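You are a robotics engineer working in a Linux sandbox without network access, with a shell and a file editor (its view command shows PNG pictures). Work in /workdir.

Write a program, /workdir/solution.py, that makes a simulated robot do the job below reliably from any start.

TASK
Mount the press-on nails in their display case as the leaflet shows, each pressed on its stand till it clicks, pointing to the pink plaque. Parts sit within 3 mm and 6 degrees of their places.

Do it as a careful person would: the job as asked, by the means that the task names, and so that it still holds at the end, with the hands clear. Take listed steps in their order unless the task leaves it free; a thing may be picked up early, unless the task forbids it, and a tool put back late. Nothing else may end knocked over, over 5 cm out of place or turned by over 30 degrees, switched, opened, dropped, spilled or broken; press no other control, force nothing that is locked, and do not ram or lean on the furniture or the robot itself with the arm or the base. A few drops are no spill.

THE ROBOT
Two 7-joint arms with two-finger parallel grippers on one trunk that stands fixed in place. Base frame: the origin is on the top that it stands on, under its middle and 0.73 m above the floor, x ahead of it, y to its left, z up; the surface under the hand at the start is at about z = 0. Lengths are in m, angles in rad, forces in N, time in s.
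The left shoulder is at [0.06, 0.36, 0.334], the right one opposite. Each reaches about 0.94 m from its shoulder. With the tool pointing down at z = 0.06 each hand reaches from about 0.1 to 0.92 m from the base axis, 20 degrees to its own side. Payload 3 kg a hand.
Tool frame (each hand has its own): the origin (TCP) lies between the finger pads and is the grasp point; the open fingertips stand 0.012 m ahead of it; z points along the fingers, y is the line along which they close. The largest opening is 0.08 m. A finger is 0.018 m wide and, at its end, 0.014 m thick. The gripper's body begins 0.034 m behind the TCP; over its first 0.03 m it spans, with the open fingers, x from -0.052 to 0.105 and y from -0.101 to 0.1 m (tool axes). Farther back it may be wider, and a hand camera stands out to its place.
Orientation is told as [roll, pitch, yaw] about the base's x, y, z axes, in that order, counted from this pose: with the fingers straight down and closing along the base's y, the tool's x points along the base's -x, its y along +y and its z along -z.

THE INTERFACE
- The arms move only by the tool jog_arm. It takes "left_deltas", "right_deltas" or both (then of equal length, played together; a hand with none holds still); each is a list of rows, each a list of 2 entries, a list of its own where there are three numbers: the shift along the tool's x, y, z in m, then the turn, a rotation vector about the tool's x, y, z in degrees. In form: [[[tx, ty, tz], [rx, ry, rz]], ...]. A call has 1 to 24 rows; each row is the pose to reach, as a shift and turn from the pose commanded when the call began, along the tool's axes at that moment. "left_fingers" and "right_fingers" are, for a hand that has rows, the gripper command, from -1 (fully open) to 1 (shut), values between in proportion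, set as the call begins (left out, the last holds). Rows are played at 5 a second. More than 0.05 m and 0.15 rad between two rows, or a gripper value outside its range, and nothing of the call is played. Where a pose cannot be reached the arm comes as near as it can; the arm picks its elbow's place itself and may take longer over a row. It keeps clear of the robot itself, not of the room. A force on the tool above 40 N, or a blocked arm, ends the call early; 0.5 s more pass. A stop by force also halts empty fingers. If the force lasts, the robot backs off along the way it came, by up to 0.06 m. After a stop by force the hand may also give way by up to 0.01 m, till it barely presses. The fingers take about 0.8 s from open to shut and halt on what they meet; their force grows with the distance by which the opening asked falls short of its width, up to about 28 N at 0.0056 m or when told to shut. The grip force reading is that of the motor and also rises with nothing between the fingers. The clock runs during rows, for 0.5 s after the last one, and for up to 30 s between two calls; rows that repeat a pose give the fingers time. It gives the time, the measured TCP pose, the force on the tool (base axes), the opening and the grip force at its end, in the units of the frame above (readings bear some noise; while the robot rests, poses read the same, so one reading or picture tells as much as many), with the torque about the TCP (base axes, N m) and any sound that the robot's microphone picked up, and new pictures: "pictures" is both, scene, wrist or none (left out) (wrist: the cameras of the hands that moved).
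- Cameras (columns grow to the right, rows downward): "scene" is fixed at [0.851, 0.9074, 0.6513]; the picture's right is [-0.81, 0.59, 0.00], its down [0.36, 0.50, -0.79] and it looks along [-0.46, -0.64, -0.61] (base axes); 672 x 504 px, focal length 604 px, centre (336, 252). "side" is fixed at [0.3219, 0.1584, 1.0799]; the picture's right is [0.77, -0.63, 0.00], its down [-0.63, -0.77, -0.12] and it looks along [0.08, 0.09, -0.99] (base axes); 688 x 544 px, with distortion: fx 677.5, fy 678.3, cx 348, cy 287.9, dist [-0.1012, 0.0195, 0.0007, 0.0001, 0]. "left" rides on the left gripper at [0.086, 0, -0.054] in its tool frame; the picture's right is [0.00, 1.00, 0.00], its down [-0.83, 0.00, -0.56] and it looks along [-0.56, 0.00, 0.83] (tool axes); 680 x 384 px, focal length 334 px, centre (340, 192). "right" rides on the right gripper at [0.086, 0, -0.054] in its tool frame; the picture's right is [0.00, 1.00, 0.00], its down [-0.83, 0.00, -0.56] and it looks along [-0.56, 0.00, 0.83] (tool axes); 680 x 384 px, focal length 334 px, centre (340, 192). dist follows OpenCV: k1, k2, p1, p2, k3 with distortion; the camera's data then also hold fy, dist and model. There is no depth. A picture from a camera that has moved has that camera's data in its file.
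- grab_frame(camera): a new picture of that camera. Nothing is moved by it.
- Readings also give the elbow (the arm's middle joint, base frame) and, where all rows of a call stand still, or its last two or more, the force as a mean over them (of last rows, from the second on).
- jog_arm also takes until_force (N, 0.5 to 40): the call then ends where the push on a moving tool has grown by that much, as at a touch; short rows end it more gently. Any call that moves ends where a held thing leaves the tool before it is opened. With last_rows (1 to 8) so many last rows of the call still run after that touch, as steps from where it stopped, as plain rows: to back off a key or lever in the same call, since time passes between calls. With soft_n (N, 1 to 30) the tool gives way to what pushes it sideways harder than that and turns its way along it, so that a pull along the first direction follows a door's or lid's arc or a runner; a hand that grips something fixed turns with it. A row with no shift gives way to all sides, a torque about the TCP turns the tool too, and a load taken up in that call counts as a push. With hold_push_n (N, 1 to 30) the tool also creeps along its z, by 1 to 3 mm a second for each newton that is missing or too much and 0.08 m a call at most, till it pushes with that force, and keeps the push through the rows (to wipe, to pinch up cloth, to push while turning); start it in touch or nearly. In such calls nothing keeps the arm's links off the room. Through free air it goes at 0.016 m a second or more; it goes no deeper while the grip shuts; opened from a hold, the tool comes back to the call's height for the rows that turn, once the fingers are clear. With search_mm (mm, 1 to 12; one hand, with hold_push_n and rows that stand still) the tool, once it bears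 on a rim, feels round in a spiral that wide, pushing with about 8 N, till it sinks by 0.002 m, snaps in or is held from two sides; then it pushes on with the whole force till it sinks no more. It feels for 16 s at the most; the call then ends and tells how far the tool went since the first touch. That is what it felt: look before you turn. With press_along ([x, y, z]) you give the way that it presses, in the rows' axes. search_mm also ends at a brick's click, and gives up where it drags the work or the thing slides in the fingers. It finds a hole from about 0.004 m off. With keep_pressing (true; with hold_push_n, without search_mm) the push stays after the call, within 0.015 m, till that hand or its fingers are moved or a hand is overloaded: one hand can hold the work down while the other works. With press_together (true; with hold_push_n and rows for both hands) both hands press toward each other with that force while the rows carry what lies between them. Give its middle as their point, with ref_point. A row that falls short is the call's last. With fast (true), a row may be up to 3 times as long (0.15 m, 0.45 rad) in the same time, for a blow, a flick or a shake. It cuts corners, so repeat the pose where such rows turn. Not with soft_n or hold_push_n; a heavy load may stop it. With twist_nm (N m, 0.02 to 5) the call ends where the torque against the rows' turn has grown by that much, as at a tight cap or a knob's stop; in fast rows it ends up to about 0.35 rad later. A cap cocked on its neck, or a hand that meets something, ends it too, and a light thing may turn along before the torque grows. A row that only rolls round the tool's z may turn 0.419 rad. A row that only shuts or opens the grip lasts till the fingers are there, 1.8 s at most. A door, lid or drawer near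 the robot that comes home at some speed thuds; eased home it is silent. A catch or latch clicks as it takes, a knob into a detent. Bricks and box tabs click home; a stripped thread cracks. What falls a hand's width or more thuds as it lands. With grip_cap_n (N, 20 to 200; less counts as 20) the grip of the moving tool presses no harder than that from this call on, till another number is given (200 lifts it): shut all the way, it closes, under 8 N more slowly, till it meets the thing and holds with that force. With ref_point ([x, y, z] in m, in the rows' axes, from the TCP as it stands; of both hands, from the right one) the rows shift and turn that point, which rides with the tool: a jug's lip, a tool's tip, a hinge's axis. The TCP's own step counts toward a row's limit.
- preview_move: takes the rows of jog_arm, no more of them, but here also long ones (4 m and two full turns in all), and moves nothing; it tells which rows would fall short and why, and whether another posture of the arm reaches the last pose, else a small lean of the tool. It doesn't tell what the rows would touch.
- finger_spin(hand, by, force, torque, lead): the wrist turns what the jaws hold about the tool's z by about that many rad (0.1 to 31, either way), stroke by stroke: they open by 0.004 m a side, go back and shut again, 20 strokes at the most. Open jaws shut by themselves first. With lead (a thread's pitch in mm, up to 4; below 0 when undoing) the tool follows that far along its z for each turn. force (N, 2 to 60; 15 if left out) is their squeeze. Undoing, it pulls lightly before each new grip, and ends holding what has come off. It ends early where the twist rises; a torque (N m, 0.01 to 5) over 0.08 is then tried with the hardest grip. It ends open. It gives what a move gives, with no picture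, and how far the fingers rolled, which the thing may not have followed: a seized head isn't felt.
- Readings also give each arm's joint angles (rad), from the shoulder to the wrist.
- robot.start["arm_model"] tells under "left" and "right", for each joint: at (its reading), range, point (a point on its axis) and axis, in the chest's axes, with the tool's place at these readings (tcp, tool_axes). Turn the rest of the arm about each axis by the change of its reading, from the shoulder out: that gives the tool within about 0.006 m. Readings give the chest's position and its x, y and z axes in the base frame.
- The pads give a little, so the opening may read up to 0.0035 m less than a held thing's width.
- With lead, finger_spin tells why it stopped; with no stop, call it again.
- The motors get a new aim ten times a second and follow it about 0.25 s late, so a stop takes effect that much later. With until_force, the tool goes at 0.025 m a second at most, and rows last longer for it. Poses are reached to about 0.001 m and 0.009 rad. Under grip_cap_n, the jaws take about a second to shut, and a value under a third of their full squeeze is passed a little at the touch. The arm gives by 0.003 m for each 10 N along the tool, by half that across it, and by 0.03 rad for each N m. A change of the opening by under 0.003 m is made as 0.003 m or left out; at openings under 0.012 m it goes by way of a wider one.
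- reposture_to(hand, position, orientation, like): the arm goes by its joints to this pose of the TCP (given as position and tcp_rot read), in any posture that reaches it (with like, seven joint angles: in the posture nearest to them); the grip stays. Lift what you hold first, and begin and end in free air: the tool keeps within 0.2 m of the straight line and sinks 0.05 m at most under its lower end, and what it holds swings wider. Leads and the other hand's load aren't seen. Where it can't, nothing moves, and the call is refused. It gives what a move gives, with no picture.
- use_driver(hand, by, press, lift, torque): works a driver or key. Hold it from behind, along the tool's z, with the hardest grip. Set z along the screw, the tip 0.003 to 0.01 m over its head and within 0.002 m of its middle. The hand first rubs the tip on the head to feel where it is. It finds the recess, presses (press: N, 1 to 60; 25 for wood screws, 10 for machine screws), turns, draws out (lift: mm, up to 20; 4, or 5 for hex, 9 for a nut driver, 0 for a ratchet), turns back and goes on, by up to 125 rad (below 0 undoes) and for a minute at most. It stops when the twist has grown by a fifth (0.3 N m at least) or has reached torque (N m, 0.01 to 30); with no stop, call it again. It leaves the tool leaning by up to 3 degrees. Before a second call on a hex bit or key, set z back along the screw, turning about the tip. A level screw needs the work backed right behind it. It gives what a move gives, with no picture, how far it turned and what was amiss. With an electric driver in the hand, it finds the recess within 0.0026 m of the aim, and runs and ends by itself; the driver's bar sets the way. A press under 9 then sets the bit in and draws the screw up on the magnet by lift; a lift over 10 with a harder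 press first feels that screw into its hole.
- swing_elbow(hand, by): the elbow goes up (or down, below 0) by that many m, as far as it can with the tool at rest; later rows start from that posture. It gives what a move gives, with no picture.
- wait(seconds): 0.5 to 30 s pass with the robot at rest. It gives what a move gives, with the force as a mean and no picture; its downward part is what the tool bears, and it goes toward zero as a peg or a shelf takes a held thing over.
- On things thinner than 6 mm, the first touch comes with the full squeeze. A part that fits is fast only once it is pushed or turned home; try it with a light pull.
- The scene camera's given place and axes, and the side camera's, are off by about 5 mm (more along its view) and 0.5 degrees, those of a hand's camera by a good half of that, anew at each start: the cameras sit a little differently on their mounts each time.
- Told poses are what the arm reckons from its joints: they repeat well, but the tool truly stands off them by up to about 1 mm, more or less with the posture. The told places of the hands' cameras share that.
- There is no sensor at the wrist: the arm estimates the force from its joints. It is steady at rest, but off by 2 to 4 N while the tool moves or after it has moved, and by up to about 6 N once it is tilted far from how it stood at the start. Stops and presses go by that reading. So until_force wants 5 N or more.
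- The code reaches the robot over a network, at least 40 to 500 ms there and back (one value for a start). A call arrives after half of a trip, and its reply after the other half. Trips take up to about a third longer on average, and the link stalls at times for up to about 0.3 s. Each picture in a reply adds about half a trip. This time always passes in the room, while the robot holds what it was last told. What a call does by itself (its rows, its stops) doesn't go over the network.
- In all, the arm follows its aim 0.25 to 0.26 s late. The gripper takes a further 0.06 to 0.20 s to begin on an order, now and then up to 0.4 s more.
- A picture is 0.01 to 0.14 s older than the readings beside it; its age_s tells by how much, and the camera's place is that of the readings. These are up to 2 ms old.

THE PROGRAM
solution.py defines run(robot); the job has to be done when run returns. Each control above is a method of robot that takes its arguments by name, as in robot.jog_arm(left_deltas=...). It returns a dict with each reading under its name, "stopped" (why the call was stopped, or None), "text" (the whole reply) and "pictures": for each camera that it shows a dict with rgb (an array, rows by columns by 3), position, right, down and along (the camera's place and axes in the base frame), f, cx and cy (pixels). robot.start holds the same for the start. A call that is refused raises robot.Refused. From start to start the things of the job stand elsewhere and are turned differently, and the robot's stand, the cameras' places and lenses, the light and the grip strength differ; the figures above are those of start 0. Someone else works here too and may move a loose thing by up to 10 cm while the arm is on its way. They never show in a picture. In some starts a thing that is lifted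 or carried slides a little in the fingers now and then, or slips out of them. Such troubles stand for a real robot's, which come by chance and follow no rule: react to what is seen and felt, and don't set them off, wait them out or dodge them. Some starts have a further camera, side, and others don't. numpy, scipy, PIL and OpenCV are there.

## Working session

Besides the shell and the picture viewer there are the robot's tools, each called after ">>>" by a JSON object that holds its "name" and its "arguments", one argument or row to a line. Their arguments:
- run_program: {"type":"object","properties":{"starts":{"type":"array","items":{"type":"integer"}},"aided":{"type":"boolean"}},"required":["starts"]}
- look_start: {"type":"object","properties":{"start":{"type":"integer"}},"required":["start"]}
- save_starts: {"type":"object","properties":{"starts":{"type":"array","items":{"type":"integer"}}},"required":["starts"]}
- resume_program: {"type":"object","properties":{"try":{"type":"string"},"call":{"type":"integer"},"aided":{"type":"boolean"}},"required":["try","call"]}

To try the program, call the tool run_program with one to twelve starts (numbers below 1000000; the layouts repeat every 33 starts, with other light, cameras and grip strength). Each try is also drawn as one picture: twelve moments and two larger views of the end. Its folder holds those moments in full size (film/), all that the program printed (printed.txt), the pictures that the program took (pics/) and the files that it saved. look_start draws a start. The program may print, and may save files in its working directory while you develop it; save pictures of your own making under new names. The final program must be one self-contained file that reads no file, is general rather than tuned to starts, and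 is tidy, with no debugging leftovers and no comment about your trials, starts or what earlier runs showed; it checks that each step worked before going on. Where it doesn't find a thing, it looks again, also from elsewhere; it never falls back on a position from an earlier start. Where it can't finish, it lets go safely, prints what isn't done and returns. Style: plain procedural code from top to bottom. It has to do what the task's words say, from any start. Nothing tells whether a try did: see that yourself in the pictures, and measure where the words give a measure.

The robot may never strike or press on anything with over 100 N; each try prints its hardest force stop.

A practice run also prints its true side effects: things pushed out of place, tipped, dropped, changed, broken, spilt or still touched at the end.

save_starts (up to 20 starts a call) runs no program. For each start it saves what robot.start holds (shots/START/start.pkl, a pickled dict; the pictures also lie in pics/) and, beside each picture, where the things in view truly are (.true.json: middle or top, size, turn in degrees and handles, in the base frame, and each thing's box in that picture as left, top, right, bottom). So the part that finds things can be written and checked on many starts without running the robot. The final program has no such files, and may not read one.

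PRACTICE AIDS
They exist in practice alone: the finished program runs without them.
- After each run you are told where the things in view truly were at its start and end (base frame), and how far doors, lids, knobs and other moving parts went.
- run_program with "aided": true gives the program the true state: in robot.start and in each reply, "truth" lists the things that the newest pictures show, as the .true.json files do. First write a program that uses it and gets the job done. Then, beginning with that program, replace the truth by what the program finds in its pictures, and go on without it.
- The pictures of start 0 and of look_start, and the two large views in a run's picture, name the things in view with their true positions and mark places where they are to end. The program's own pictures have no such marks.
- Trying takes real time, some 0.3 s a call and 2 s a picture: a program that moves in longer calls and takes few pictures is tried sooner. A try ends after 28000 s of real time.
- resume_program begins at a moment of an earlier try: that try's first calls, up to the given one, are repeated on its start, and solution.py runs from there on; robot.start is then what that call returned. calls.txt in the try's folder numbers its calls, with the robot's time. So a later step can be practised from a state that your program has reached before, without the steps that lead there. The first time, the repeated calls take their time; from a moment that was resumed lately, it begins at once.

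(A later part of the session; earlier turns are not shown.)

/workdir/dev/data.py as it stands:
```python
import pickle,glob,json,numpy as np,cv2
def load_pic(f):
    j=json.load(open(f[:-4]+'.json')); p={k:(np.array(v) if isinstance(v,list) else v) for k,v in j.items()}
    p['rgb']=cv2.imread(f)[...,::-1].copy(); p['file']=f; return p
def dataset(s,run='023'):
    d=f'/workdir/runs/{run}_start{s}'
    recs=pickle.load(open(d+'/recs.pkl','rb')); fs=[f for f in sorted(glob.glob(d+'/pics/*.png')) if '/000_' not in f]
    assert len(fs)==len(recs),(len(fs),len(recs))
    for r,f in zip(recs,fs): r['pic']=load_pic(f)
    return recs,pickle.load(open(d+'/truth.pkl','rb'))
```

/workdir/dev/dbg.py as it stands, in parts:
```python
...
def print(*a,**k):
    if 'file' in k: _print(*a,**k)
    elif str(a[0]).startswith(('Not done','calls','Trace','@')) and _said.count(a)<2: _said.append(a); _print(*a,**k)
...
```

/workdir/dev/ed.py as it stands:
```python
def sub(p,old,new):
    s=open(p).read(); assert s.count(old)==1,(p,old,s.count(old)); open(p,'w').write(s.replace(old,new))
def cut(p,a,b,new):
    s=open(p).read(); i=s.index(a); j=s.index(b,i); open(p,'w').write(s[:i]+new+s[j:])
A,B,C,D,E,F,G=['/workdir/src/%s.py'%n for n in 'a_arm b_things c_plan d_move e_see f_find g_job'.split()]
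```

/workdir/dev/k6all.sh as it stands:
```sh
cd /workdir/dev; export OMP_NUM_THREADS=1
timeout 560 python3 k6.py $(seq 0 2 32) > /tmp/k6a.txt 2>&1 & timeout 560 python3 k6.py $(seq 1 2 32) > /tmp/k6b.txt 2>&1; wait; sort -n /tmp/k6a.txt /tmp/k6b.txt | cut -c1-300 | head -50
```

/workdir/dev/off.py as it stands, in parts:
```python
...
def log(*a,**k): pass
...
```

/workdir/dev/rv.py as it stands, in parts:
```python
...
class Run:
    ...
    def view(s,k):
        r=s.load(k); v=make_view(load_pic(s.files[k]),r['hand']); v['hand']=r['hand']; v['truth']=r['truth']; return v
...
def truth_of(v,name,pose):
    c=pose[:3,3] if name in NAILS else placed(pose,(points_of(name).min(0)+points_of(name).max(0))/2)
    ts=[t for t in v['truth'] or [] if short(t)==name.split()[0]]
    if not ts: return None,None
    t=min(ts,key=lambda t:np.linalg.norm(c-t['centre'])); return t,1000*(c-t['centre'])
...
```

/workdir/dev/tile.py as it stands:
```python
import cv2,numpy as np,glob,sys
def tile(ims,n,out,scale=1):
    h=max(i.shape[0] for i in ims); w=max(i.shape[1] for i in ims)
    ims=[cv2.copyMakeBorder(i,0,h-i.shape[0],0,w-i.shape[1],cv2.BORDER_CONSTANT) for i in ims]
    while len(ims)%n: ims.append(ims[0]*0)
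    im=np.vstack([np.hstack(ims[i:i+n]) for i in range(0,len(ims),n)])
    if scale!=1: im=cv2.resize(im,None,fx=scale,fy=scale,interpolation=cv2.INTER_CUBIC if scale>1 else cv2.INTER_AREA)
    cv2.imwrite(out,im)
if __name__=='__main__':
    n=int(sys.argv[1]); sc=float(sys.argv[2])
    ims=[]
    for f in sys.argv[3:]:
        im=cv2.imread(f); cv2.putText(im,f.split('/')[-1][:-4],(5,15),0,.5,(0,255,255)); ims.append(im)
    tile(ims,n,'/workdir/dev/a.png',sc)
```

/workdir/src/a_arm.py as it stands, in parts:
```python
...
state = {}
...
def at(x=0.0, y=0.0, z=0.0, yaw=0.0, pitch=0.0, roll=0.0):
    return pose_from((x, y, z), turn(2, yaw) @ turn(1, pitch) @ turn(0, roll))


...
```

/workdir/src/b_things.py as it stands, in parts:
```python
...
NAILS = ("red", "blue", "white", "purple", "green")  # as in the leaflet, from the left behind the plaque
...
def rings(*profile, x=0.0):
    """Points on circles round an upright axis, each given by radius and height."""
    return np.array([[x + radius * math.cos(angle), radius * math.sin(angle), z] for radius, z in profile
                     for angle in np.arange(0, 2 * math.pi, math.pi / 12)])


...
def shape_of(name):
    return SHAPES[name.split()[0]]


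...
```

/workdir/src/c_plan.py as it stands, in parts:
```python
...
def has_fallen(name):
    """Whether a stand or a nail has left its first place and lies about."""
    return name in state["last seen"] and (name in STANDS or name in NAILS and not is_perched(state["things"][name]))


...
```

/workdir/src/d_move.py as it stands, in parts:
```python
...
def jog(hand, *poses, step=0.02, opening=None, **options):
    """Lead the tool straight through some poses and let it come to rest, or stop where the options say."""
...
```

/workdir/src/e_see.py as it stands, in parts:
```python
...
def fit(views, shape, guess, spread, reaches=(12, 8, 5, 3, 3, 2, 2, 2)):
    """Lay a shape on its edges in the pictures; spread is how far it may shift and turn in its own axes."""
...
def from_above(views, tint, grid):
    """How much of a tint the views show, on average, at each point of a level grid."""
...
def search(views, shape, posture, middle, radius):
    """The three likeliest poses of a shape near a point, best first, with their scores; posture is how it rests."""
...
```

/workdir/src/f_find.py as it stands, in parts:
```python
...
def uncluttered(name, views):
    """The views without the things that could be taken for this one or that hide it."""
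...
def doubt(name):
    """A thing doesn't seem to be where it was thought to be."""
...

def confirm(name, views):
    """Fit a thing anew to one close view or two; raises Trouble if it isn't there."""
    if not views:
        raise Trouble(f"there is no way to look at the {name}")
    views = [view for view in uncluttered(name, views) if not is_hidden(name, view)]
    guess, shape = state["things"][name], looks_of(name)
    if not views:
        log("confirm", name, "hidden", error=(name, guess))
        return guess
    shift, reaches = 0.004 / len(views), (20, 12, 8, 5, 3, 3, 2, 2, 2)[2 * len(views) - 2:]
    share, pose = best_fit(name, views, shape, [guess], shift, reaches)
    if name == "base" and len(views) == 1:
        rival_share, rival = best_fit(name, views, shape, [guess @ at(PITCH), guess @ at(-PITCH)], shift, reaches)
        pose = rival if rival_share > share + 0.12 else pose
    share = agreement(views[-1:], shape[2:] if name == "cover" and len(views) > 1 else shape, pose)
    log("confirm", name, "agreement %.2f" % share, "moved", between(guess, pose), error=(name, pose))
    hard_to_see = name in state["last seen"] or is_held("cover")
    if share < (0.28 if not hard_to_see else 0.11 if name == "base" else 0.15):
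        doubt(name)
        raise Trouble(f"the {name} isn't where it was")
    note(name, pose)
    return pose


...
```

```bash
cd /workdir; cat > /tmp/t5.py <<'E'
import glob,pickle,re,collections
for f in sorted(glob.glob('/workdir/runs/0[4-7]*/log.txt')):
    pic=0; hits=collections.OrderedDict()
    for l in open(f):
        m=re.match(r'\d+ picture (\d+)',l)
        if m: pic=int(m.group(1))
        m=re.match(r'# (found|confirm) (red|blue|white|purple|green) (agreement ([0-9.]+))?.*true tilt (\d+)',l)
        if m and 25<int(m.group(5))<155: hits.setdefault(m.group(2),[]).append('%d%s:%s'%(pic,'f' if m.group(1)=='found' else 'c'+(m.group(4) or 'h')[1:],m.group(5)))
    for n,h in hits.items(): print(f.split('/')[-2],n,len(h),' '.join(h[:14]))
E
python3 /tmp/t5.py | cut -c1-220; cat dev/rv.py; cat dev/off.py
```

```text
040_start1016 green 11 143c.41:43 144c.34:43 146f:74 149c.36:74 150c.25:74 154f:74 157c.36:74 158c.23:74 162f:74 165c.36:74 166c.23:74
044_start350 blue 3 108f:33 111c.43:33 112c.42:33
046_start403 green 2 42f:112 43c.33:112
047_start430 purple 2 133f:32 138c.35:32
047_start441 green 5 202f:151 205c.71:151 210c.62:151 211c.67:151 216c.43:151
048_start460 purple 8 129f:151 132c.35:151 133c.31:151 134c.37:151 138f:152 140f:152 145c.43:152 146c.36:152
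048_start467 white 6 161f:80 171c.31:80 172c.16:80 174f:77 177c.29:77 178c.19:77
052_start515 red 5 69f:153 72c.57:153 73c.59:153 74c.57:153 75c.42:153
054_start524 purple 14 72f:68 75c.08:68 89f:68 95f:68 121f:68 122f:68 125f:68 127f:68 130c.16:68 131c.11:68 141f:68 143f:68 144f:68 147c.15:68
055_start535 red 2 103f:151 106c.45:151
066_start1030 blue 1 57f:29
066_start1030 green 21 216f:120 219c.39:120 220c.38:120 221c.19:120 223f:150 226c.43:150 227c.54:150 270f:150 273c.37:150 274c.53:150 275c.41:150 277f:148 279f:148 282c.37:148
066_start1032 red 20 65f:41 68c.40:41 72f:45 75c.44:45 76c.26:45 80f:45 83c.39:45 84c.24:45 88f:45 91c.37:45 92c.28:45 96f:45 99c.37:45 103f:45
066_start1032 green 25 262f:74 269c.39:74 270c.40:74 271c.20:74 299f:143 306c.28:143 307c.19:143 308c.41:143 309c.19:143 311f:121 314c.43:121 315c.26:121 316c.41:121 317c.51:121
066_start1033 red 4 86f:58 89c.17:58 93f:54 96c.18:54
066_start1033 purple 5 209c.45:39 210c.27:39 214f:39 217c.43:39 218c.26:39
066_start1045 blue 14 79f:151 84c.15:151 86f:151 91c.14:151 93f:151 96c.14:151 98f:151 103c.58:151 111f:154 113f:154 118c.14:154 120f:154 125c.14:154 127f:154
066_start1047 red 5 64f:154 67c.54:154 68c.56:154 69c.51:154 70c.58:154
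066_start1047 green 30 283c.46:42 284c.46:42 285c.38:42 287f:73 290c.43:73 294f:73 297c.40:73 298c.30:73 300f:73 306f:73 309c.59:73 310c.47:73 311c.37:73 312c.35:73
067_start1032 red 2 90f:94 92f:94
067_start1033 purple 9 128c.35:60 129c.32:60 130c.19:60 134f:60 137c.35:60 138c.36:60 139c.33:60 140c.32:60 141c.18:60
067_start1033 green 13 201c.52:43 202c.48:43 204f:75 215c:75 216c:75 218f:82 221c.13:82 223f:82 226c.19:82 227c:82 229f:82 232c:82 233c:82
067_start1038 white 2 194f:80 196f:80
067_start1041 purple 4 159f:153 162c.37:153 163c:153 164c:153
067_start1041 white 2 178f:95 184f:95
067_start1045 red 2 51f:44 54c.31:44
067_start1047 red 8 49f:145 52c.34:145 53c.42:145 57f:154 60c.56:154 61c.13:154 65f:154 68c.36:154
067_start1047 white 4 196f:89 206f:89 212f:89 213f:89
067_start1047 green 28 257c.64:30 258c.49:30 260f:73 263c.37:73 264c.29:73 266f:73 269c:73 270c.23:73 271c.22:73 272c.17:73 274f:73 277c.41:73 281f:73 284c:73
068_start716 purple 10 102f:57 105c.15:57 106c.09:57 108f:57 111c.14:57 113f:57 116c.22:57 117c.21:57 119f:55 122c.27:55
068_start722 red 2 42f:37 51c.46:37
068_start723 red 6 42f:112 52f:113 54f:113 57c.00:114 65f:112 67f:112
072_start762 blue 11 266f:52 269c.15:52 288c.44:52 290f:33 293c.45:33 297f:33 306c.57:33 308f:33 311c.49:33 325f:76 328c:76
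075_start796 red 2 65f:84 67f:84
075_start797 red 2 69f:94 71f:94
075_start797 blue 2 112f:93 114f:93
075_start798 red 2 53f:94 55f:94
075_start798 blue 1 168f:95
075_start799 red 2 69f:88 91f:88
075_start802 blue 2 56f:95 58f:95
075_start803 red 2 100f:88 136f:88
075_start803 blue 2 210f:83 232f:83
# replay of logged views
from off import *
import os
def log(*a,**k): pass
class Run:
    def __init__(s,name):
        s.d='/workdir/runs/'+name; s.recs=pickle.load(open(s.d+'/views.pkl','rb'))
        s.files=sorted((f for f in glob.glob(s.d+'/pics/*.png') if '/000_' not in f),key=lambda f:int(f.split('/')[-1].split('_')[0])); s.log=open(s.d+'/log.txt').read().split('\n')
        s.after={}; k=None
        for l in s.log:
            m=re.match(r'\d+ picture (\d+)',l)
            if m: k=int(m[1])-1; s.after[k]=[]
            elif l.startswith('#') and k is not None: s.after[k].append(l[2:])
    def load(s,k):
        r=s.recs[k]; setup([r]); state.update(pickle.loads(pickle.dumps({x:r[x] for x in ('things','placed','held','mount','table tint','reading')}))); state['last seen']=dict(r.get('last seen',{}))
        x=next(x for x in s.recs if all(n in x['things'] for n in NAILS+('rack',))); state['ribs']={n:v for n,v in ribs_from(x['things']).items() if n in r['things'] or n in state['last seen']}
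        return r
    def view(s,k):
        r=s.load(k); v=make_view(load_pic(s.files[k]),r['hand']); v['hand']=r['hand']; v['truth']=r['truth']; return v
    def where(s,pat): return [k for k,a in s.after.items() if any(re.search(pat,l) for l in a)]
def runs(pat): return [Run(os.path.basename(d)) for d in sorted(glob.glob('/workdir/runs/'+pat)) if os.path.exists(d+'/views.pkl')]
def short(t): return TRUE.get(t['name']) or (t['name'].split()[0] if 'tip' in t['name'] else 'stand' if t['name']=='nail stand' else t['name'])
def truth_of(v,name,pose):
    c=pose[:3,3] if name in NAILS else placed(pose,(points_of(name).min(0)+points_of(name).max(0))/2)
    ts=[t for t in v['truth'] or [] if short(t)==name.split()[0]]
    if not ts: return None,None
    t=min(ts,key=lambda t:np.linalg.norm(c-t['centre'])); return t,1000*(c-t['centre'])
def in_tool(v,e):
    t=v['tool']; x=t[:2,0]/np.linalg.norm(t[:2,0]); return np.array([e[:2]@x,e[:2]@t[:2,1],e[2]])
# offline harness: program pieces + dataset views
import sys,glob,pickle,re,ast,time; sys.path.insert(0,'/workdir/dev')
for f in sorted(glob.glob('/workdir/src/*.py')): exec(compile(open(f).read(),f,'exec'))
def log(*a,**k): pass
from data import *
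from tile import tile
np.set_printoptions(suppress=True,linewidth=200,precision=2)
TRUE={'nail display base':'base','clear cover':'cover','leaflet':'leaflet','nail drying block':'rack'}
def true_things(T):
    out={}; k=0
    for t in T:
        n=TRUE.get(t['name']) or (t['name'].split()[0] if 'tip' in t['name'] else None)
        if t['name']=='nail stand': n='stand %d'%k; k+=1
        if n: out[n]=at(*t['centre'][:2],t['centre'][2] if n in NAILS else t['foot_top_z'][0],math.radians(t['yaw']))
    return out
REST={True:[-1.3,-.1,0,2.3,0,.95,-.8],False:[.15,-.95,0,2.85,0,1.25,-.6]}
def setup(recs):
    near=recs[0]['near']; side=SIDE[near]
    state.update(near=near,along=np.array([1,side,0])/2**.5,inward=np.array([1,-side,0])/2**.5,mount={h:CAMERA for h in SIDE},things={},placed={},held=None,failed=[],home={}); state.update({'last seen':{},'askew':collections.Counter(),'fetches':collections.Counter(),'setbacks':0,'mistaken':[],'fumbles':collections.Counter(),'turns':collections.Counter(),'ribs':{},'clicked':set(),'base arranged':False,'rng':np.random.default_rng(0)})
    state['table tint']={h:np.float32([.22,.03,4.8]) for h in SIDE}
def view_of(r):
    h=r['hand']; tool=pose_from(*r['pose']) if isinstance(r['pose'],tuple) else r['pose']
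    state['reading']={h+'_position':tool[:3,3],h+'_tcp_rot':Rotation.from_matrix((tool@DOWNWARD)[:3,:3]).as_euler('xyz'),h+'_width':r['width'],OTHER[h]+'_joint angles':REST[OTHER[h]==state['near']]}
    v=make_view(r['pic'],h); v['tag']=r['tag']; v['hand']=h; return v
COL=dict(table=(200,170,255),white=(255,255,255),dark=(40,40,40),plaque=(255,0,255),cover=(150,150,100),gold=(0,200,255),wood=(20,70,140),red=(0,0,255),blue=(255,0,0),green=(0,160,0),purple=(160,0,130))
def tint_pic(v): return (sum(v['tints'][k][...,None]*np.float32(c) for k,c in COL.items())*(.5+.5*v['open'][...,None])).astype('uint8')
def draw(v,items,box=None,z=1,gam=.7):
    im=(255*(v['rgb'][...,::-1]/255)**gam).astype('uint8')
    if box is None: box=(0,0,680,384)
    x0,y0,w,h=[int(b) for b in box]; im=cv2.copyMakeBorder(im,200,200,200,200,0)[y0+200:y0+200+h,x0+200:x0+200+w]
    im=cv2.resize(im,None,fx=z,fy=z,interpolation=cv2.INTER_CUBIC)
    for shape,pose,*c in items:
        own,_,_=outline(v,shape,pose)
        for p in project(v,placed(pose,own)): cv2.circle(im,tuple(np.int32(((p-(x0,y0)+.5)*z-.5)*16)),int(8*z**.5),c[0] if c else (0,255,0),-1,cv2.LINE_AA,4)
    return im
def around(v,pose,w,h=None):
    h=h or w; c=project(v,pose[:3,3]).clip((-100+w/2,-100+h/2),(780-w/2,484-h/2)); return (c[0]-w/2,c[1]-h/2,w,h)
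def prepared(s,keep=lambda r:True,run='023'):
    recs,T=dataset(s,run); setup(recs)
    for h in SIDE:
        rs=[r for r in recs if r['hand']==h]
        use=[r for r in rs if r['width']>.07][:2]+[r for r in rs if r['tag'].startswith('hover') and r['width']<.05][-3:]
        if use: calibrate(h,[view_of(r) for r in use])
    return [view_of(r) for r in recs if keep(r)],true_things(T)
def slim(v,*t): return dict(v,tints={k:v['tints'][k] for k in t})
def report(groups):
    E=[]
    for G in groups:
        d=G['pose'][:3,3]-G['true'][:3,3]; tool=G['views'][0]['tool']; f=-tool[:2,1]; y=tool[:2,1]/np.linalg.norm(tool[:2,1]); x=np.array([-y[1],y[0]])
        E.append([1000*d[:2]@x,1000*d[:2]@y,1000*d[2],math.degrees(wrap(yaw_of(G['pose'])-yaw_of(G['true']))),G['ag']])
    E=np.array(E); print('toward camera, lateral, z, yaw, ag: mean',E.mean(0),'sd',E.std(0),'max',np.abs(E).max(0),'min ag %.2f'%E[:,4].min()); return E

def ribs_from(th): return {n:min(RIBS,key=lambda rib:apart(th['rack']@rib,th[n])) for n in NAILS}
```

```bash
cd /workdir; cat src/e_see.py
```

```text
# ---------------------------------------------------------------- reading pictures

# A tint lies along a stretch of log(red / green), log(blue / green), and within a range of log brightness,
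# all counted from the table top's: from, to, spread, darkest, lightest.
TINTS = {"table": ((-0.025, 0.008), (0.05, -0.02), 0.024, -1.0, 1.5),
         "cover": ((-0.08, 0.012), (-0.14, 0.015), 0.022, -0.8, 0.2),
         "white": ((-0.26, 0.045), (-0.15, -0.085), 0.028, -0.55, 1.5),
         "dark": ((-0.22, 0.02), (-0.1, -0.03), 0.07, -5, -0.9),
         "wood": ((0.0, -0.3), (0.12, -0.5), 0.05, -1.4, 1),
         "gold": ((0.1, -0.8), (0.3, -1.5), 0.13, -2, 1),
         "plaque": ((0.2, 0.08), (0.65, 0.38), 0.06, -1.4, 1),
         "red": ((0.7, -0.05), (2.2, 0.4), 0.13, -2.2, 1),
         "blue": ((-0.35, 0.35), (-1.2, 1.0), 0.12, -2, 1),
         "purple": ((0.0, 0.35), (0.5, 1.2), 0.09, -2, 1),
         "green": ((-0.45, -0.15), (-1.7, -0.5), 0.1, -2, 1)}


def tint_maps(rgb, hand):
    """For each tint, how likely each pixel is to have it."""
    red, green, blue = np.log(cv2.GaussianBlur(rgb, (0, 0), 0.8) + 4).transpose(2, 0, 1)
    colour = np.stack([red - green, blue - green, (red + green + blue) / 3], -1)
    pink = (np.abs(colour[..., 0] + colour[..., 1] - 0.33) < 0.19) & (colour[..., 1] > -0.15) & (colour[..., 2] > 3.6)
    if pink.mean() > 0.06 and not is_held("cover"):
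        state["table tint"][hand] = np.median(colour[pink], 0)
    colour -= state["table tint"][hand]
    likely = {}
    for tint, (start, end, spread, darkest, lightest) in TINTS.items():
        stretch = np.float32(end) - np.float32(start)
        off = colour[..., :2] - np.float32(start)
        off -= (off @ stretch / (stretch @ stretch)).clip(0, 1)[..., None] * stretch
        beyond = colour[..., 2].clip(darkest, lightest) - colour[..., 2]
        misfit = (off ** 2).sum(-1) / spread ** 2 + (beyond / 0.12) ** 2
        likely[tint] = (1 + misfit / 6) ** -4
    total = sum(likely.values()) + 0.004
    likely["pale"] = likely["white"] + likely["dark"] * (colour[..., 2] + 1.6).clip(0, 0.5) * 2
    likely["coolness"] = total * (colour[..., 1] + 0.5 * colour[..., 0])
    green_line = cv2.morphologyEx(colour[..., 1], cv2.MORPH_BLACKHAT, np.ones((15, 15)))
    likely["rim"] = total * ((green_line - 0.04) / 0.08).clip(0, 1)
    return {tint: value / total for tint, value in likely.items()}


def project(view, points):
    """The pixels of some points; far outside the picture for those behind the camera."""
    own = placed(inverse(view["camera"]), points)
    return view["centre"] + view["f"] * own[..., :2] / np.maximum(own[..., 2:], 0.01)


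def sample(image, pixels):
    return cv2.remap(image, pixels.astype(np.float32), None, cv2.INTER_LINEAR)


def blank_out(view, points, margin=2):
    """Leave the part of a picture that these points span out of account."""
    ahead = points[placed(inverse(view["camera"]), points)[:, 2] > 0.012]
    if len(ahead) > 2:
        hull = cv2.convexHull(project(view, ahead).round().astype(np.int32))
        cv2.fillConvexPoly(view["open"], hull, 0)
        cv2.polylines(view["open"], [hull], True, 0, 2 * margin)


def nail_white(view):
    """How likely each pixel is to be a nail's white; against the base's cream lining it is told by its cooler shade."""
    tints, off_base = view["tints"], view["open"].copy()
    if "base" in state["things"]:
        blank_out(dict(view, open=off_base), placed(state["things"]["base"], points_of("base")))
    lining = tints["coolness"][(off_base == 0) & (tints["white"] > 0.5)]
    if len(lining) < 100:
        return tints["pale"]
    return tints["pale"] * ((tints["coolness"] - np.median(lining) - 0.004) / 0.02).clip(np.maximum(off_base, 0.15), 1)


def make_view(picture, hand):
    """A hand's picture with its camera's pose, its tints and the part that the robot doesn't hide."""
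    rgb, tool, width = picture["rgb"].astype(np.float32), tool_of(hand), width_of(hand)
    view = {"rgb": rgb, "tool": tool, "width": width, "camera": tool @ state["mount"][hand], "f": picture["f"],
            "centre": np.array([picture["cx"], picture["cy"]]) - 0.5, "tints": tint_maps(rgb, hand),
            "open": np.ones(rgb.shape[:2], np.float32)}
    view["tints"]["snow"] = nail_white(view)
    for side in (1, -1):
        tip = box(0.0176, 0.0146, -0.0056, 0.012, side * (width / 2 + 0.0073))
        root = np.vstack([box(0.021, 0.012, -0.0056, -0.0056, side * (width / 2 + 0.014)),
                          box(0.021, 0.016, -0.03, -0.03, side * (width / 2 + 0.02))])
        for points in (tip, root):
            blank_out(view, placed(tool, points))
    view["open nearby"] = view["open"].copy()
    others = np.c_[arm_balls(OTHER[hand], joints_of(OTHER[hand])), ARM_BALLS[:, 4]]
    corners = np.vstack([rings((1, 0), (0.7, 0.7), (0.7, -0.7))[::2], [[0, 0, 1]]])
    for ball in np.vstack([TRUNK_BALLS[:, :4], others]):
        blank_out(view, (ball[:3] + ball[3] * corners).clip((-9, -9, 0), 9))
    blank_out(view, MAST_FOOT)
    blank_out(view, MAST_PLATE)
    return view


def outline(view, shape, pose):
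    """Points on the shape's plain outline: in its own axes, their outward directions in the picture, their parts."""
    hulls = []
    for _, points, _ in shape:
        pixels = project(view, placed(pose, points))
        corners = cv2.convexHull(pixels.astype(np.float32), returnPoints=False).ravel()
        corners = np.r_[corners, corners[0]]
        sides = np.diff(pixels[corners], axis=0)
        lengths = np.linalg.norm(sides, axis=1) + 1e-9
        hulls.append((points[corners], pixels[corners[:-1]], sides[:, ::-1] * (1, -1) / lengths[:, None], lengths))
    found = []
    for index, ((tint, _, wall), (points, _, normals, lengths)) in enumerate(zip(shape, hulls)):
        run = np.r_[0, np.cumsum(lengths.clip(0, 100))]
        marks = np.arange(0.5, run[-1], 1 + run[-1] / 300)
        own = np.stack([np.interp(marks, run, points[:, i]) for i in range(3)], 1)
        outward = normals[np.searchsorted(run, marks) - 1]
        pixels = project(view, placed(pose, own))
        plain = ((project(view, placed(pose, own - (0, 0, wall))) - pixels) * outward).sum(1) < 1
        for other, (_, corners, sides, _) in enumerate(hulls):
            if other > index or (other < index and wall >= 0 and shape[other][0] == tint):
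                plain &= (pixels @ sides.T - (corners * sides).sum(1)).max(1) > 1
        found.append(np.c_[own, outward, np.full(len(own), index), pixels][plain])
    found = np.vstack(found + [np.full(8, -9)])
    found = found[sample(view["open"], found[None, :, 6:])[0] > 0.99]
    return found[:, :3], found[:, 3:5], found[:, 5].astype(int)


def edges(view, shape, pose, reach):
    """How far outward from the shape's outline the picture's edges lie, in pixels, and how clear they are."""
    own, outward, parts = outline(view, shape, pose)
    if not len(own):
        return own, outward, np.zeros(0), np.zeros(0), np.zeros(0)
    steps = np.arange(-reach - 2, reach + 2.1, 0.5)
    lines = project(view, placed(pose, own))[:, None] + steps[:, None] * outward[:, None]
    tinted = np.choose(parts[:, None], [sample(view["tints"][tint], lines) for tint, _, _ in shape])
    usable = sample(view["open"], lines)
    drop = (tinted[:, :-8] + tinted[:, 1:-7] - tinted[:, 7:-1] - tinted[:, 8:]) / 2
    agreeing = drop[:, 2 * reach].clip(0, 1)
    if reach > 2:
        drop = drop * usable[:, :-8] * usable[:, 8:] * (1 - 0.6 * (steps[4:-4] / reach) ** 2)
        drop = cv2.GaussianBlur(drop, (5, 1), 0)
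        return own, outward, steps[4:-4][drop.argmax(1)], drop.max(1).clip(0, 1), agreeing
    colours = sample(view["rgb"], lines)
    contrast = colours[:, 3:5].mean(1) - colours[:, -5:-3].mean(1)
    slope = np.einsum("nsc,nc->ns", colours[:, 2:-4] - colours[:, 4:-2], contrast).clip(0) ** 2 + 1e-6
    clear = (np.linalg.norm(contrast, axis=1) / (colours.mean((1, 2)) + 10) / 0.5).clip(0, 1)
    return own, outward, slope @ steps[3:-3] / slope.sum(1), clear * (0.3 + 0.7 * agreeing), agreeing


def fit(views, shape, guess, spread, reaches=(12, 8, 5, 3, 3, 2, 2, 2)):
    """Lay a shape on its edges in the pictures; spread is how far it may shift and turn in its own axes."""
    pose, spread = guess, np.array(spread) + 1e-7
    for reach in reaches:
        slopes, misses, weights = [], [], []
        for view in views:
            own, outward, miss, clear, _ = edges(view, view.get("shape", shape), pose, reach)
            pixels = project(view, placed(pose, own))
            slopes.append(np.stack([((project(view, placed(pose @ nudge(1e-5 * axis), own)) - pixels) * outward).sum(1)
                                    for axis in np.eye(6)], 1) / 1e-5)
            misses.append(miss)
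            weights.append(clear)
        slopes, misses, weights = np.vstack(slopes) * spread, np.concatenate(misses), np.concatenate(weights)
        change, scale = np.zeros(6), reach
        for _ in range(8):
            trust = weights / (1 + ((misses - slopes @ change) / scale) ** 2) ** 2 / reach
            change = np.linalg.solve(slopes.T * trust @ slopes + np.eye(6),
                                     slopes.T * trust @ misses - between(guess, pose) / spread)
            scale = max(0.7 * scale, reach / 4)
        pose = pose @ nudge(change * spread)
    return pose


def agreement(views, shape, pose):
    """The share of a shape's outline along which the pictures agree with it."""
    shares = np.concatenate([edges(view, view.get("shape", shape), pose, 2)[4] for view in views])
    return shares.sum() / (len(shares) + 8)


def calibrate(hand, views):
    """Find from the fingers how the hand's camera sits on its mount."""
    own = [dict(view, camera=state["mount"][hand], shape=finger_pads(view["width"]), open=np.ones_like(view["open"]))
           for view in views]
    back = [dict(view, camera=np.eye(4), shape=[part(tint, placed(inverse(view["camera"]), points))
                                               for tint, points, _ in view["shape"]]) for view in own]
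    error = fit(back, None, np.eye(4), [0.003] * 3 + [0.004] * 3, (20, 12, 8, 5, 3, 3, 2, 2, 2))
    state["mount"][hand] = state["mount"][hand] @ inverse(error)
    return agreement(back, None, error)


def hiding(views, *names):
    """Copies of the views in which these things are left out of account, but for the leaflet's lower margin."""
    copies = [dict(view, open=view["open"].copy()) for view in views]
    for view in copies:
        for name in set(names) & set(state["things"]):
            points = placed(state["things"][name], points_of(name).clip((-1, -0.087, -1), 1))
            blank_out(view, np.vstack([points, points * (1, 1, 0)]), 4)
    return copies


def stencils(shape, pose, cell):
    """For each tint of a shape: its lowest and highest level, and weights that answer to it in a picture from above."""
    parts = [(tint, placed(pose, points)) for tint, points, _ in shape]
    extent = max(np.linalg.norm(points[:, :2], axis=1).max() for _, points in parts)
    rim = int((0.005 + 0.08 * extent) / cell)
    middle = int(extent / cell) + rim + 1
    labels = np.full((2 * middle + 1,) * 2, -1, np.int32)
    tints = list(dict.fromkeys(tint for tint, _ in parts))
    for tint, points in parts:
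        hull = cv2.convexHull(((points[:, :2] / cell + middle) * 16).round().astype(np.int32))
        cv2.fillConvexPoly(labels, hull, tints.index(tint), shift=4)
    found, disc = {}, cv2.getStructuringElement(cv2.MORPH_ELLIPSE, (2 * rim + 1,) * 2)
    for index, tint in enumerate(tints):
        inside = labels == index
        around = cv2.dilate(inside.astype(np.uint8), disc) > inside
        heights = next({points[:, 2].min(), points[:, 2].max()} for own, points in parts if own == tint)
        found[tint] = heights, (inside / inside.sum() - around / around.sum()) * math.sqrt(inside.sum())
    total = sum(weights.clip(0).sum() for _, weights in found.values())
    return {tint: (heights, np.float32(weights / total)) for tint, (heights, weights) in found.items()}


def from_above(views, tint, grid):
    """How much of a tint the views show, on average, at each point of a level grid."""
    total, weight = 0, 0.05
    for view in views:
        pixels = project(view, grid)
        seen = sample(view["open"], pixels)
        total, weight = total + sample(view["tints"][tint], pixels) * seen, weight + seen
    return total / weight


def search(views, shape, posture, middle, radius):
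    """The three likeliest poses of a shape near a point, best first, with their scores; posture is how it rests."""
    extent = max(np.linalg.norm(placed(posture, points)[:, :2], axis=1).max() for _, points, _ in shape)
    cell = 0.005 if extent > 0.2 else 0.002
    marks = np.arange(-radius - extent, radius + extent, cell)
    grid = np.stack(np.meshgrid(middle[0] + marks, middle[1] + marks), -1)
    tinted = {tint: np.min([from_above(views, tint, np.insert(grid, 2, height, -1)) for height in heights], 0)
              for tint, (heights, _) in stencils(shape, posture, cell).items()}
    tinted = {tint: cv2.morphologyEx(shares, cv2.MORPH_CLOSE, np.ones((3, 3))) for tint, shares in tinted.items()}
    yaws = np.linspace(0, 2 * math.pi, 1 if extent < 0.012 else 24 if extent < 0.05 else 72, endpoint=False)
    best, best_yaw = np.full(grid.shape[:2], -1.0), np.zeros(grid.shape[:2])
    for yaw in yaws:
        score = sum(cv2.filter2D(tinted[tint], -1, weights, borderType=cv2.BORDER_CONSTANT)
                    for tint, (_, weights) in stencils(shape, at(yaw=yaw) @ posture, cell).items())
        best_yaw[score > best] = yaw
        best = np.maximum(best, score)
    inward = grid @ state["inward"][:2]
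    best[(np.linalg.norm(grid - middle[:2], axis=-1) > radius) | (inward < TABLE_EDGE) | (inward > WALL)] = -1
    found = []
    for _ in range(3):
        peak = np.unravel_index(best.argmax(), best.shape)
        found.append((at(*grid[peak], yaw=best_yaw[peak]) @ posture, best[peak]))
        best[np.linalg.norm(grid - grid[peak], axis=-1) < max(0.02, extent / 3)] = -1
    return found
```

```bash
cd /workdir/dev; cat > /tmp/t6.py <<'E'
import sys; sys.path.insert(0,'/workdir/dev')
from rv import *
for f in sorted(glob.glob('/workdir/runs/0[4-7]*/log.txt')):
    txt=open(f).read()
    if not re.search(r'# confirm (red|blue|white|purple|green) agreement 0\.(0|1[0-6])',txt): continue
    try: R=Run(f.split('/')[-2])
    except Exception: continue
    out=[]
    for k,a in R.after.items():
        for l in a:
            m=re.match(r'confirm (red|blue|white|purple|green) agreement (0\.(0\d|1[0-6]))',l)
            if not m: continue
            n=m[1]
            try: v=R.view(k)
            except Exception as e: continue
            if n not in state['things'] or not has_fallen(n): continue
            g=state['things'][n]; t,e=truth_of(v,n,g)
            if not v['truth']: continue
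            v=uncluttered(n,[v])
            grid=(g[:3,3]+rings(*[(r,0.005) for r in (0.003,0.006,0.009,0.012)]))[None]
            x=from_above(v,shape_of(n)[0][0],grid).mean()
            out.append('%s%d a%s d%s T%s =%.2f'%(n[0],k+1,m[2][1:],'--' if t is None else '%.0f'%np.hypot(*e[:2]),t and t.get('tilt'),x))
    if out: print(f.split('/')[-2],' | '.join(out[:7]))
E
python3 /tmp/t6.py 2>&1 | cut -c1-250
```

```text
040_start1016 w106 a.15 d1 T180 =0.00 | w118 a.14 d1 T180 =0.00
044_start334 g178 a.15 d0 T1 =0.39
047_start438 b87 a.00 d54 T1 =0.01
047_start441 p131 a.04 d4 T1 =0.70 | p142 a.13 d7 T1 =0.60 | p153 a.13 d7 T1 =0.64 | p159 a.12 d7 T1 =0.62 | p165 a.12 d7 T1 =0.63 | p171 a.12 d7 T1 =0.62
047_start442 b66 a.00 d51 T1 =0.01
048_start467 g331 a.07 d4 T180 =0.06
048_start471 w132 a.10 d4 T180 =0.25 | w179 a.15 d203 T0 =0.24 | w186 a.16 d202 T0 =0.23
049_start472 w148 a.07 d250 T0 =0.32
052_start516 p85 a.00 d58 T1 =0.01
054_start524 p75 a.08 d0 T68 =0.11
055_start538 r76 a.00 d51 T1 =0.00
057_start553 g86 a.00 d61 T1 =0.00
058_start617 b65 a.00 d52 T1 =0.01
066_start1030 g291 a.16 d1 T146 =0.44
066_start1032 r47 a.14 d0 T1 =0.17 | r54 a.14 d1 T1 =0.21 | g323 a.09 d3 T127 =0.50
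066_start1033 p253 a.00 d92 T1 =0.01
066_start1034 r48 a.09 d0 T1 =0.00 | r56 a.09 d1 T1 =0.00 | g186 a.10 d1 T1 =0.05 | g193 a.13 d2 T1 =0.06 | g207 a.16 d1 T1 =0.12
066_start1038 p143 a.14 d1 T1 =0.07
066_start1041 r54 a.03 d1 T1 =0.12
066_start1045 b84 a.15 d1 T151 =0.06 | b91 a.14 d1 T151 =0.07 | b96 a.14 d1 T151 =0.08 | b118 a.14 d1 T154 =0.07 | b125 a.14 d1 T154 =0.07 | b138 a.13 d1 T156 =0.05 | b143 a.13 d1 T156 =0.05
066_start1047 b113 a.10 d7 T164 =0.02 | b123 a.11 d1 T168 =0.02 | b133 a.00 d1 T169 =0.00 | b144 a.00 d1 T169 =0.00 | b154 a.00 d1 T170 =0.00 | b159 a.00 d1 T170 =0.00 | b164 a.00 d1 T170 =0.00
066_start1055 p136 a.02 d1 T1 =0.01 | g161 a.16 d2 T1 =0.11 | g189 a.12 d3 T1 =0.08 | g195 a.12 d0 T1 =0.03 | g205 a.06 d4 T16 =0.03 | g210 a.04 d3 T16 =0.01
067_start1033 g221 a.13 d2 T82 =0.19
067_start1038 b63 a.11 d1 T1 =0.24 | b69 a.13 d1 T1 =0.25 | b75 a.12 d1 T1 =0.24 | b81 a.11 d1 T1 =0.24 | p166 a.16 d3 T180 =0.17
067_start1045 p170 a.00 d93 T1 =0.01
067_start1047 r61 a.13 d4 T154 =0.58 | g298 a.15 d5 T76 =0.16
067_start1053 w147 a.12 d2 T180 =0.15
068_start714 b55 a.00 d58 T1 =0.01
068_start716 p105 a.15 d4 T57 =0.38 | p106 a.09 d3 T57 =0.32 | p111 a.14 d3 T57 =0.39
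068_start722 r52 a.00 d57 T1 =0.00
068_start723 r57 a.00 d7 T114 =0.00 | r70 a.00 d135 T180 =0.00
072_start761 b218 a.00 d550 T156 =0.00 | b231 a.00 d550 T156 =0.00
072_start762 b269 a.15 d4 T52 =0.45
075_start796 r87 a.00 d338 T0 =0.00 | b131 a.00 d399 T0 =0.01
075_start797 r85 a.00 d338 T0 =0.00 | b140 a.00 d375 T0 =0.00
075_start798 r69 a.00 d294 T0 =0.00
075_start799 r111 a.00 d356 T0 =0.00 | b162 a.00 d132 T0 =0.00
075_start802 b72 a.00 d195 T0 =0.00
075_start803 r170 a.00 d184 T0 =0.00
```

```bash
cd /workdir; cat > /tmp/e2.py <<'E'
import sys; sys.path.insert(0,'/workdir/dev')
from ed import *
sub(F,'''def confirm(name, views):
''','''def shows_colour(name, views):
    """Whether a fallen nail's colour shows at its place; if it leans on something, its outline won't fit."""
    near = state["things"][name][:3, 3] + rings(*((radius, 0.005) for radius in (0.003, 0.006, 0.009, 0.012)))
    return name in NAILS and name != "white" and has_fallen(name) and from_above(views, name, near[None]).mean() > 0.06


def confirm(name, views):
''')
sub(F,'''else 0.11 if name == "base" else 0.15):
        doubt(name)
''','''else 0.11 if name == "base" else 0.15):
        if shows_colour(name, views):
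            log("confirm", name, "by colour", error=(name, guess))
            return guess
        doubt(name)
''')
E
python3 /tmp/e2.py; for f in exp_drop exp_drop2 exp_drop3 exp_skip; do echo "--- $f"; cat dev/$f.py | cut -c1-200; done
```

```text
--- exp_drop

# ---- development only: the program itself lets parts fall, to practise picking them up again
P_NAIL,P_STAND=.4,.15
_carry=carry; _dropped=set(); _skip=set(); _rng=[]
def carry(goals):
    held=state['held']; n,hand=held['name'],held['hand']
    if not _rng: _rng.append(np.random.default_rng(int(1e6*sum(state['robot'].start['pictures']['scene']['position']))%99991))
    rng=_rng[0]
    if n not in _dropped and n!='cover':
        _dropped.add(n)
        if rng.random()<(P_NAIL if n in NAILS else P_STAND):
            u=rng.random(); aim=state['aim'][hand]; log('DROP',n,'%.2f'%u)
            if u<.25: jog(hand,at(*rng.normal(0,.004,2),-rng.uniform(0,.07))@aim)
            elif u<.75:
                d=(goals[0]-aim)[:2,3]*rng.uniform(.1,.6); d*=min(1,.15/np.linalg.norm(d))
                j,c=usable_postures(hand,at(*d,.03)@aim,solids(without(state['things'],n)))
                if len(j): travel(hand,j[(c+np.abs(j-joints_of(hand)).max(1)).argmin()])
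            else: _carry(goals); jog(hand,at(*rng.normal(0,.006,2),-rng.uniform(0,.06))@state['aim'][hand])
            state['held']=None; set_fingers(hand,width_of(hand)+.01); forget(n)
            raise Trouble(f'the {n} slipped out (test)')
    return _carry(goals)
_steps=steps_left; _missing=missing; _back=back_off; _count=collections.Counter()
def steps_left(): return [s for s in _steps() if s[1][0] not in _skip]
def missing(): return [n for n in _missing() if n not in _skip]
def back_off():
    if steps_left():
        n=steps_left()[0][1][0]; _count[n]+=1+3*(n not in state['things'] and _count[n]>2)*0
        if n in NAILS and not state['held'] and (_count[n]>22 or state['setbacks']>6): _skip.add(n); print('@skipped',n); log('TROUBLE skipped',n)
    _back()
--- exp_drop2

# ---- development only: the program itself lets parts fall, to practise picking them up again
P_NAIL,P_STAND=.7,.25
_carry=carry; _dropped=set(); _skip=set(); _rng=[]
def carry(goals):
    held=state['held']; n,hand=held['name'],held['hand']
    if not _rng: _rng.append(np.random.default_rng(int(1e6*sum(state['robot'].start['pictures']['scene']['position']))%99991))
    rng=_rng[0]
    if n not in _dropped and n!='cover':
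        _dropped.add(n)
        if rng.random()<(P_NAIL if n in NAILS else P_STAND):
            u=rng.random(); aim=state['aim'][hand]; log('DROP',n,'%.2f'%u)
            if u<.55 and n in NAILS:
                d=(state['things']['rack']-aim)[:2,3]*rng.uniform(0,.5)+rng.normal(0,.008,2); jog(hand,at(*d,-rng.uniform(.03,.07))@aim)
            else: _carry(goals); jog(hand,at(*rng.normal(0,.006,2),-rng.uniform(.03,.065))@state['aim'][hand])
            state['held']=None; set_fingers(hand,width_of(hand)+.01); forget(n)
            raise Trouble(f'the {n} slipped out (test)')
    return _carry(goals)
_steps=steps_left; _missing=missing; _back=back_off; _count=collections.Counter()
def steps_left(): return [s for s in _steps() if s[1][0] not in _skip]
def missing(): return [n for n in _missing() if n not in _skip]
def back_off():
    if steps_left():
        n=steps_left()[0][1][0]; _count[n]+=1+3*(n not in state['things'] and _count[n]>2)*0
        if n in NAILS and not state['held'] and (_count[n]>30 or state['setbacks']>8): _skip.add(n); print('@skipped',n); log('TROUBLE skipped',n)
    _back()
--- exp_drop3

# ---- development only: the program itself lets nails fall into tight spots, to practise getting them out
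_carry=carry; _dropped=set(); _skip=set(); _rng=[]
def carry(goals):
    held=state['held']; n,hand=held['name'],held['hand']; th=state['things']
    if not _rng: _rng.append(np.random.default_rng(int(1e6*sum(state['robot'].start['pictures']['scene']['position']))%99991))
    rng=_rng[0]
    if n not in _dropped and n in NAILS:
        aim=state['aim'][hand]; u=rng.random()
        if u<.3 or n=='red':
            d=th['rack'][:2,0]*rng.choice((-1,1))*rng.uniform(.006,.02); jog(hand,at(*d,-.065)@aim)
        elif goals[0][2,3]>.05:
            _carry(goals); jog(hand,at(*th['base'][:2,0]*-rng.uniform(.014,.021)+rng.normal(0,.002,2),-.062)@state['aim'][hand])
        else: return _carry(goals)
        _dropped.add(n); log('DROP',n,'%.2f'%u); state['fetches'][n]=1
        state['held']=None; set_fingers(hand,width_of(hand)+.01); forget(n)
        raise Trouble(f'the {n} slipped out (test)')
    return _carry(goals)
_steps=steps_left; _missing=missing; _back=back_off; _count=collections.Counter()
def steps_left(): return [s for s in _steps() if s[1][0] not in _skip and s[0]!='cover']
def missing(): return [n for n in _missing() if n not in _skip]
def back_off():
    if steps_left():
        n=steps_left()[0][1][0]; _count[n]+=1
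        if n in NAILS and not state['held'] and (_count[n]>30 or state['setbacks']>8): _skip.add(n); print('@skipped',n); log('TROUBLE skipped',n)
    _back()
--- exp_skip
_mount=mount
def mount(name,place):
    try: _mount(name,place); log('DONE',name)
    except Trouble as e:
        log('TROUBLE',name,e); print(name[:7],str(e)[:40],end='; ')
        state['held']=None; state['things'].pop(name,None)
        for h in SIDE:
            if tool_of(h)[2,3]<.2:
                if width_of(h)<.06: set_fingers(h,width_of(h)+.01)
                rise(h,.2); look(h)
def _run(robot):
    begin(robot); things=state['things']
    for hand in SIDE: rise(hand,.34)
    survey(); filled=[]
    for index in range(5):
        loose=[n for n in STANDS if n not in state['placed'] and n in things]
        if not loose: break
        name=min(loose,key=lambda n:plan_transfer(n,things['base']@seat(index),things)[0])
        mount(name,seat(index))
        if name in state['placed']: filled.append(NAILS[index])
    for name in (*filled,'cover'):
        if name in things: mount(name,goal_of(name,at()))
```

```bash
cd /workdir; dev/k6all.sh
```

```text
bash: dev/k6all.sh: Permission denied
```

```bash
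cd /workdir; python3 - <<'E'
s=open('dev/exp_drop3.py').read()
a=s.index("        aim=state['aim'][hand]; u=rng.random()"); b=s.index("        state['held']=None; set_fingers")
s=s[:a]+"""        aim=state['aim'][hand]; d=aim[:2,1]*rng.choice((-1,1))*rng.uniform(.004,.009)+aim[:2,0]*rng.normal(0,.006); jog(hand,at(*d,-rng.uniform(.075,.085))@aim)
        _dropped.add(n); log('DROP',n)
"""+s[b:]
open('dev/exp_drop4.py','w').write(s)
E
bash dev/k6all.sh
```

```text
0 l 93.0 35.6 SLIDE base r1.5 Rr4/-0.30 press r 4o Br4/-0.15 <white inf -> 3.7 rack> SLIDE rack r1.1 42s
1 l 11.2 6.2 <stand 1 5.6 -> 2.3 stand 1> <red inf -> 2.3 cover> 64s
2 r 39.6 25.4 SLIDE base l2.1 Br7/0.30 <green 8.8 -> 3.3 rack> SLIDE rack r0.5 30s
3 l 158.4 56.3 SLIDE base l2.5 Rr5/0.30 press r 6o <blue 10.1 -> 8.5 rack> SLIDE rack l0.4 Br7/-0.42 press b 16/0.25o Wl5/0.30 press w 6o press p 5o press g 3o Cl3/-0.45@-0.03 67s
4 l 118.6 54.8 SLIDE base l3.1 Sl5/-0.45 <stand 3 5.8 -> 4.2 stand 3> <stand 0 7.7 -> 4.0 stand 0> press r 3o <blue inf -> 5.5 rack> SLIDE rack r2.2 press b 4o <white inf -> 28.0 rack> SLIDE rack r3.0 <white 26.0 -> 22.0 white> Wr14/0.15 Wl5/0.45 press w 4o press p 4o <green inf -> 5.6 rack> SLIDE r
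5 l 43.0 22.7 SLIDE base r2.9 <purple inf -> 3.0 rack> SLIDE rack r1.3 46s
6 l 38.6 16.9 SLIDE base r0.7 Sl4/-0.45 <purple 7.7 -> 2.5 rack> SLIDE rack r0.9 34s
7 l 14.3 9.3 Bl5/-0.30 5s
8 r 12.8 7.8 Sl10/1.10 10s
9 r 19.7 14.7 Sl6/0.75 Br5/0.15 Wr5/0.15 Cl6/-0.20@-0.09 20s
10 l 10.4 5.4 5s
11 r 27.4 17.0 SLIDE base l0.6 Wr4/0.15 37s
12 l 7.6 2.6 Sl5/0.75 <white inf -> 2.3 rack> SLIDE rack l0.4 11s
13 l 20.1 15.1 <white 7.7 -> 3.0 rack> SLIDE rack r1.6 <purple 5.8 -> 2.7 rack> SLIDE rack r1.5 Gr5/-0.30 35s
14 l 22.0 17.0 <blue inf -> 3.1 rack> SLIDE rack r1.2 <purple inf -> 2.6 rack> SLIDE rack r1.2 28s
15 r 24.1 12.1 SLIDE base l0.7 Sl4/-0.45 Sl6/-0.70 Rr4/0.30 26s
16 r 13.6 8.6 !!! the stand 3 is out of reach 6s
17 l 31.1 18.2 SLIDE base l0.6 <purple inf -> 3.3 rack> SLIDE rack r3.2 38s
18 r 40.3 28.5 SLIDE base l2.5 Sr5/0.75 <red 5.4 -> 4.5 red> <blue 6.8 -> 5.0 blue> Wl4/0.30 Gr5/0.30 38s
19 r 27.4 21.1 SLIDE base l1.2 Br5/0.30 <white 5.2 -> 3.4 rack> SLIDE rack r1.7 29s
20 l 69.3 32.4 SLIDE base l7.0 press r 3o press b 3o press w 3o press p 4o press g 4o 35s
21 r 94.3 35.8 SLIDE base l0.6 <blue 5.5 -> 4.5 blue> <white 13.7 -> 2.6 rack> SLIDE rack r0.4 <purple 15.6 -> 4.1 purple> <green inf -> 6.8 green> press g 3o 40s
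22 r 24.1 17.5 SLIDE base l1.6 Gr4/0.30 28s
23 l 84.9 41.8 SLIDE base r2.3 Rl7/0.45 press r 21/0.45 Bl5/0.30 press b 5o press w 3o 59s
24 l 16.8 11.8 <blue inf -> 2.7 rack> SLIDE rack l1.6 6s
25 l 98.6 36.9 SLIDE base r1.8 press p 3o <green 7.8 -> 7.4 rack> SLIDE rack l0.0 Gl6/0.45 press g 9o 62s
26 r 78.2 53.6 SLIDE base l11.6 <stand 3 11.5 -> 10.9 cover> Sr10/1.10 <red 6.3 -> 6.0 red> press r 4o <blue 8.5 -> 5.3 blue> <white 9.3 -> 3.2 rack> SLIDE rack r0.3 <purple 16.5 -> 3.3 rack> SLIDE rack r0.6 <green 7.2 -> 6.0 green> 83s
28 l 46.3 31.6 SLIDE base r6.1 <blue inf -> 5.0 rack> SLIDE rack l1.3 Pr4/-0.15 Cr3@0.06 43s
30 r 4.7 -0.3 3s
32 l 11.0 6.0 5s
```

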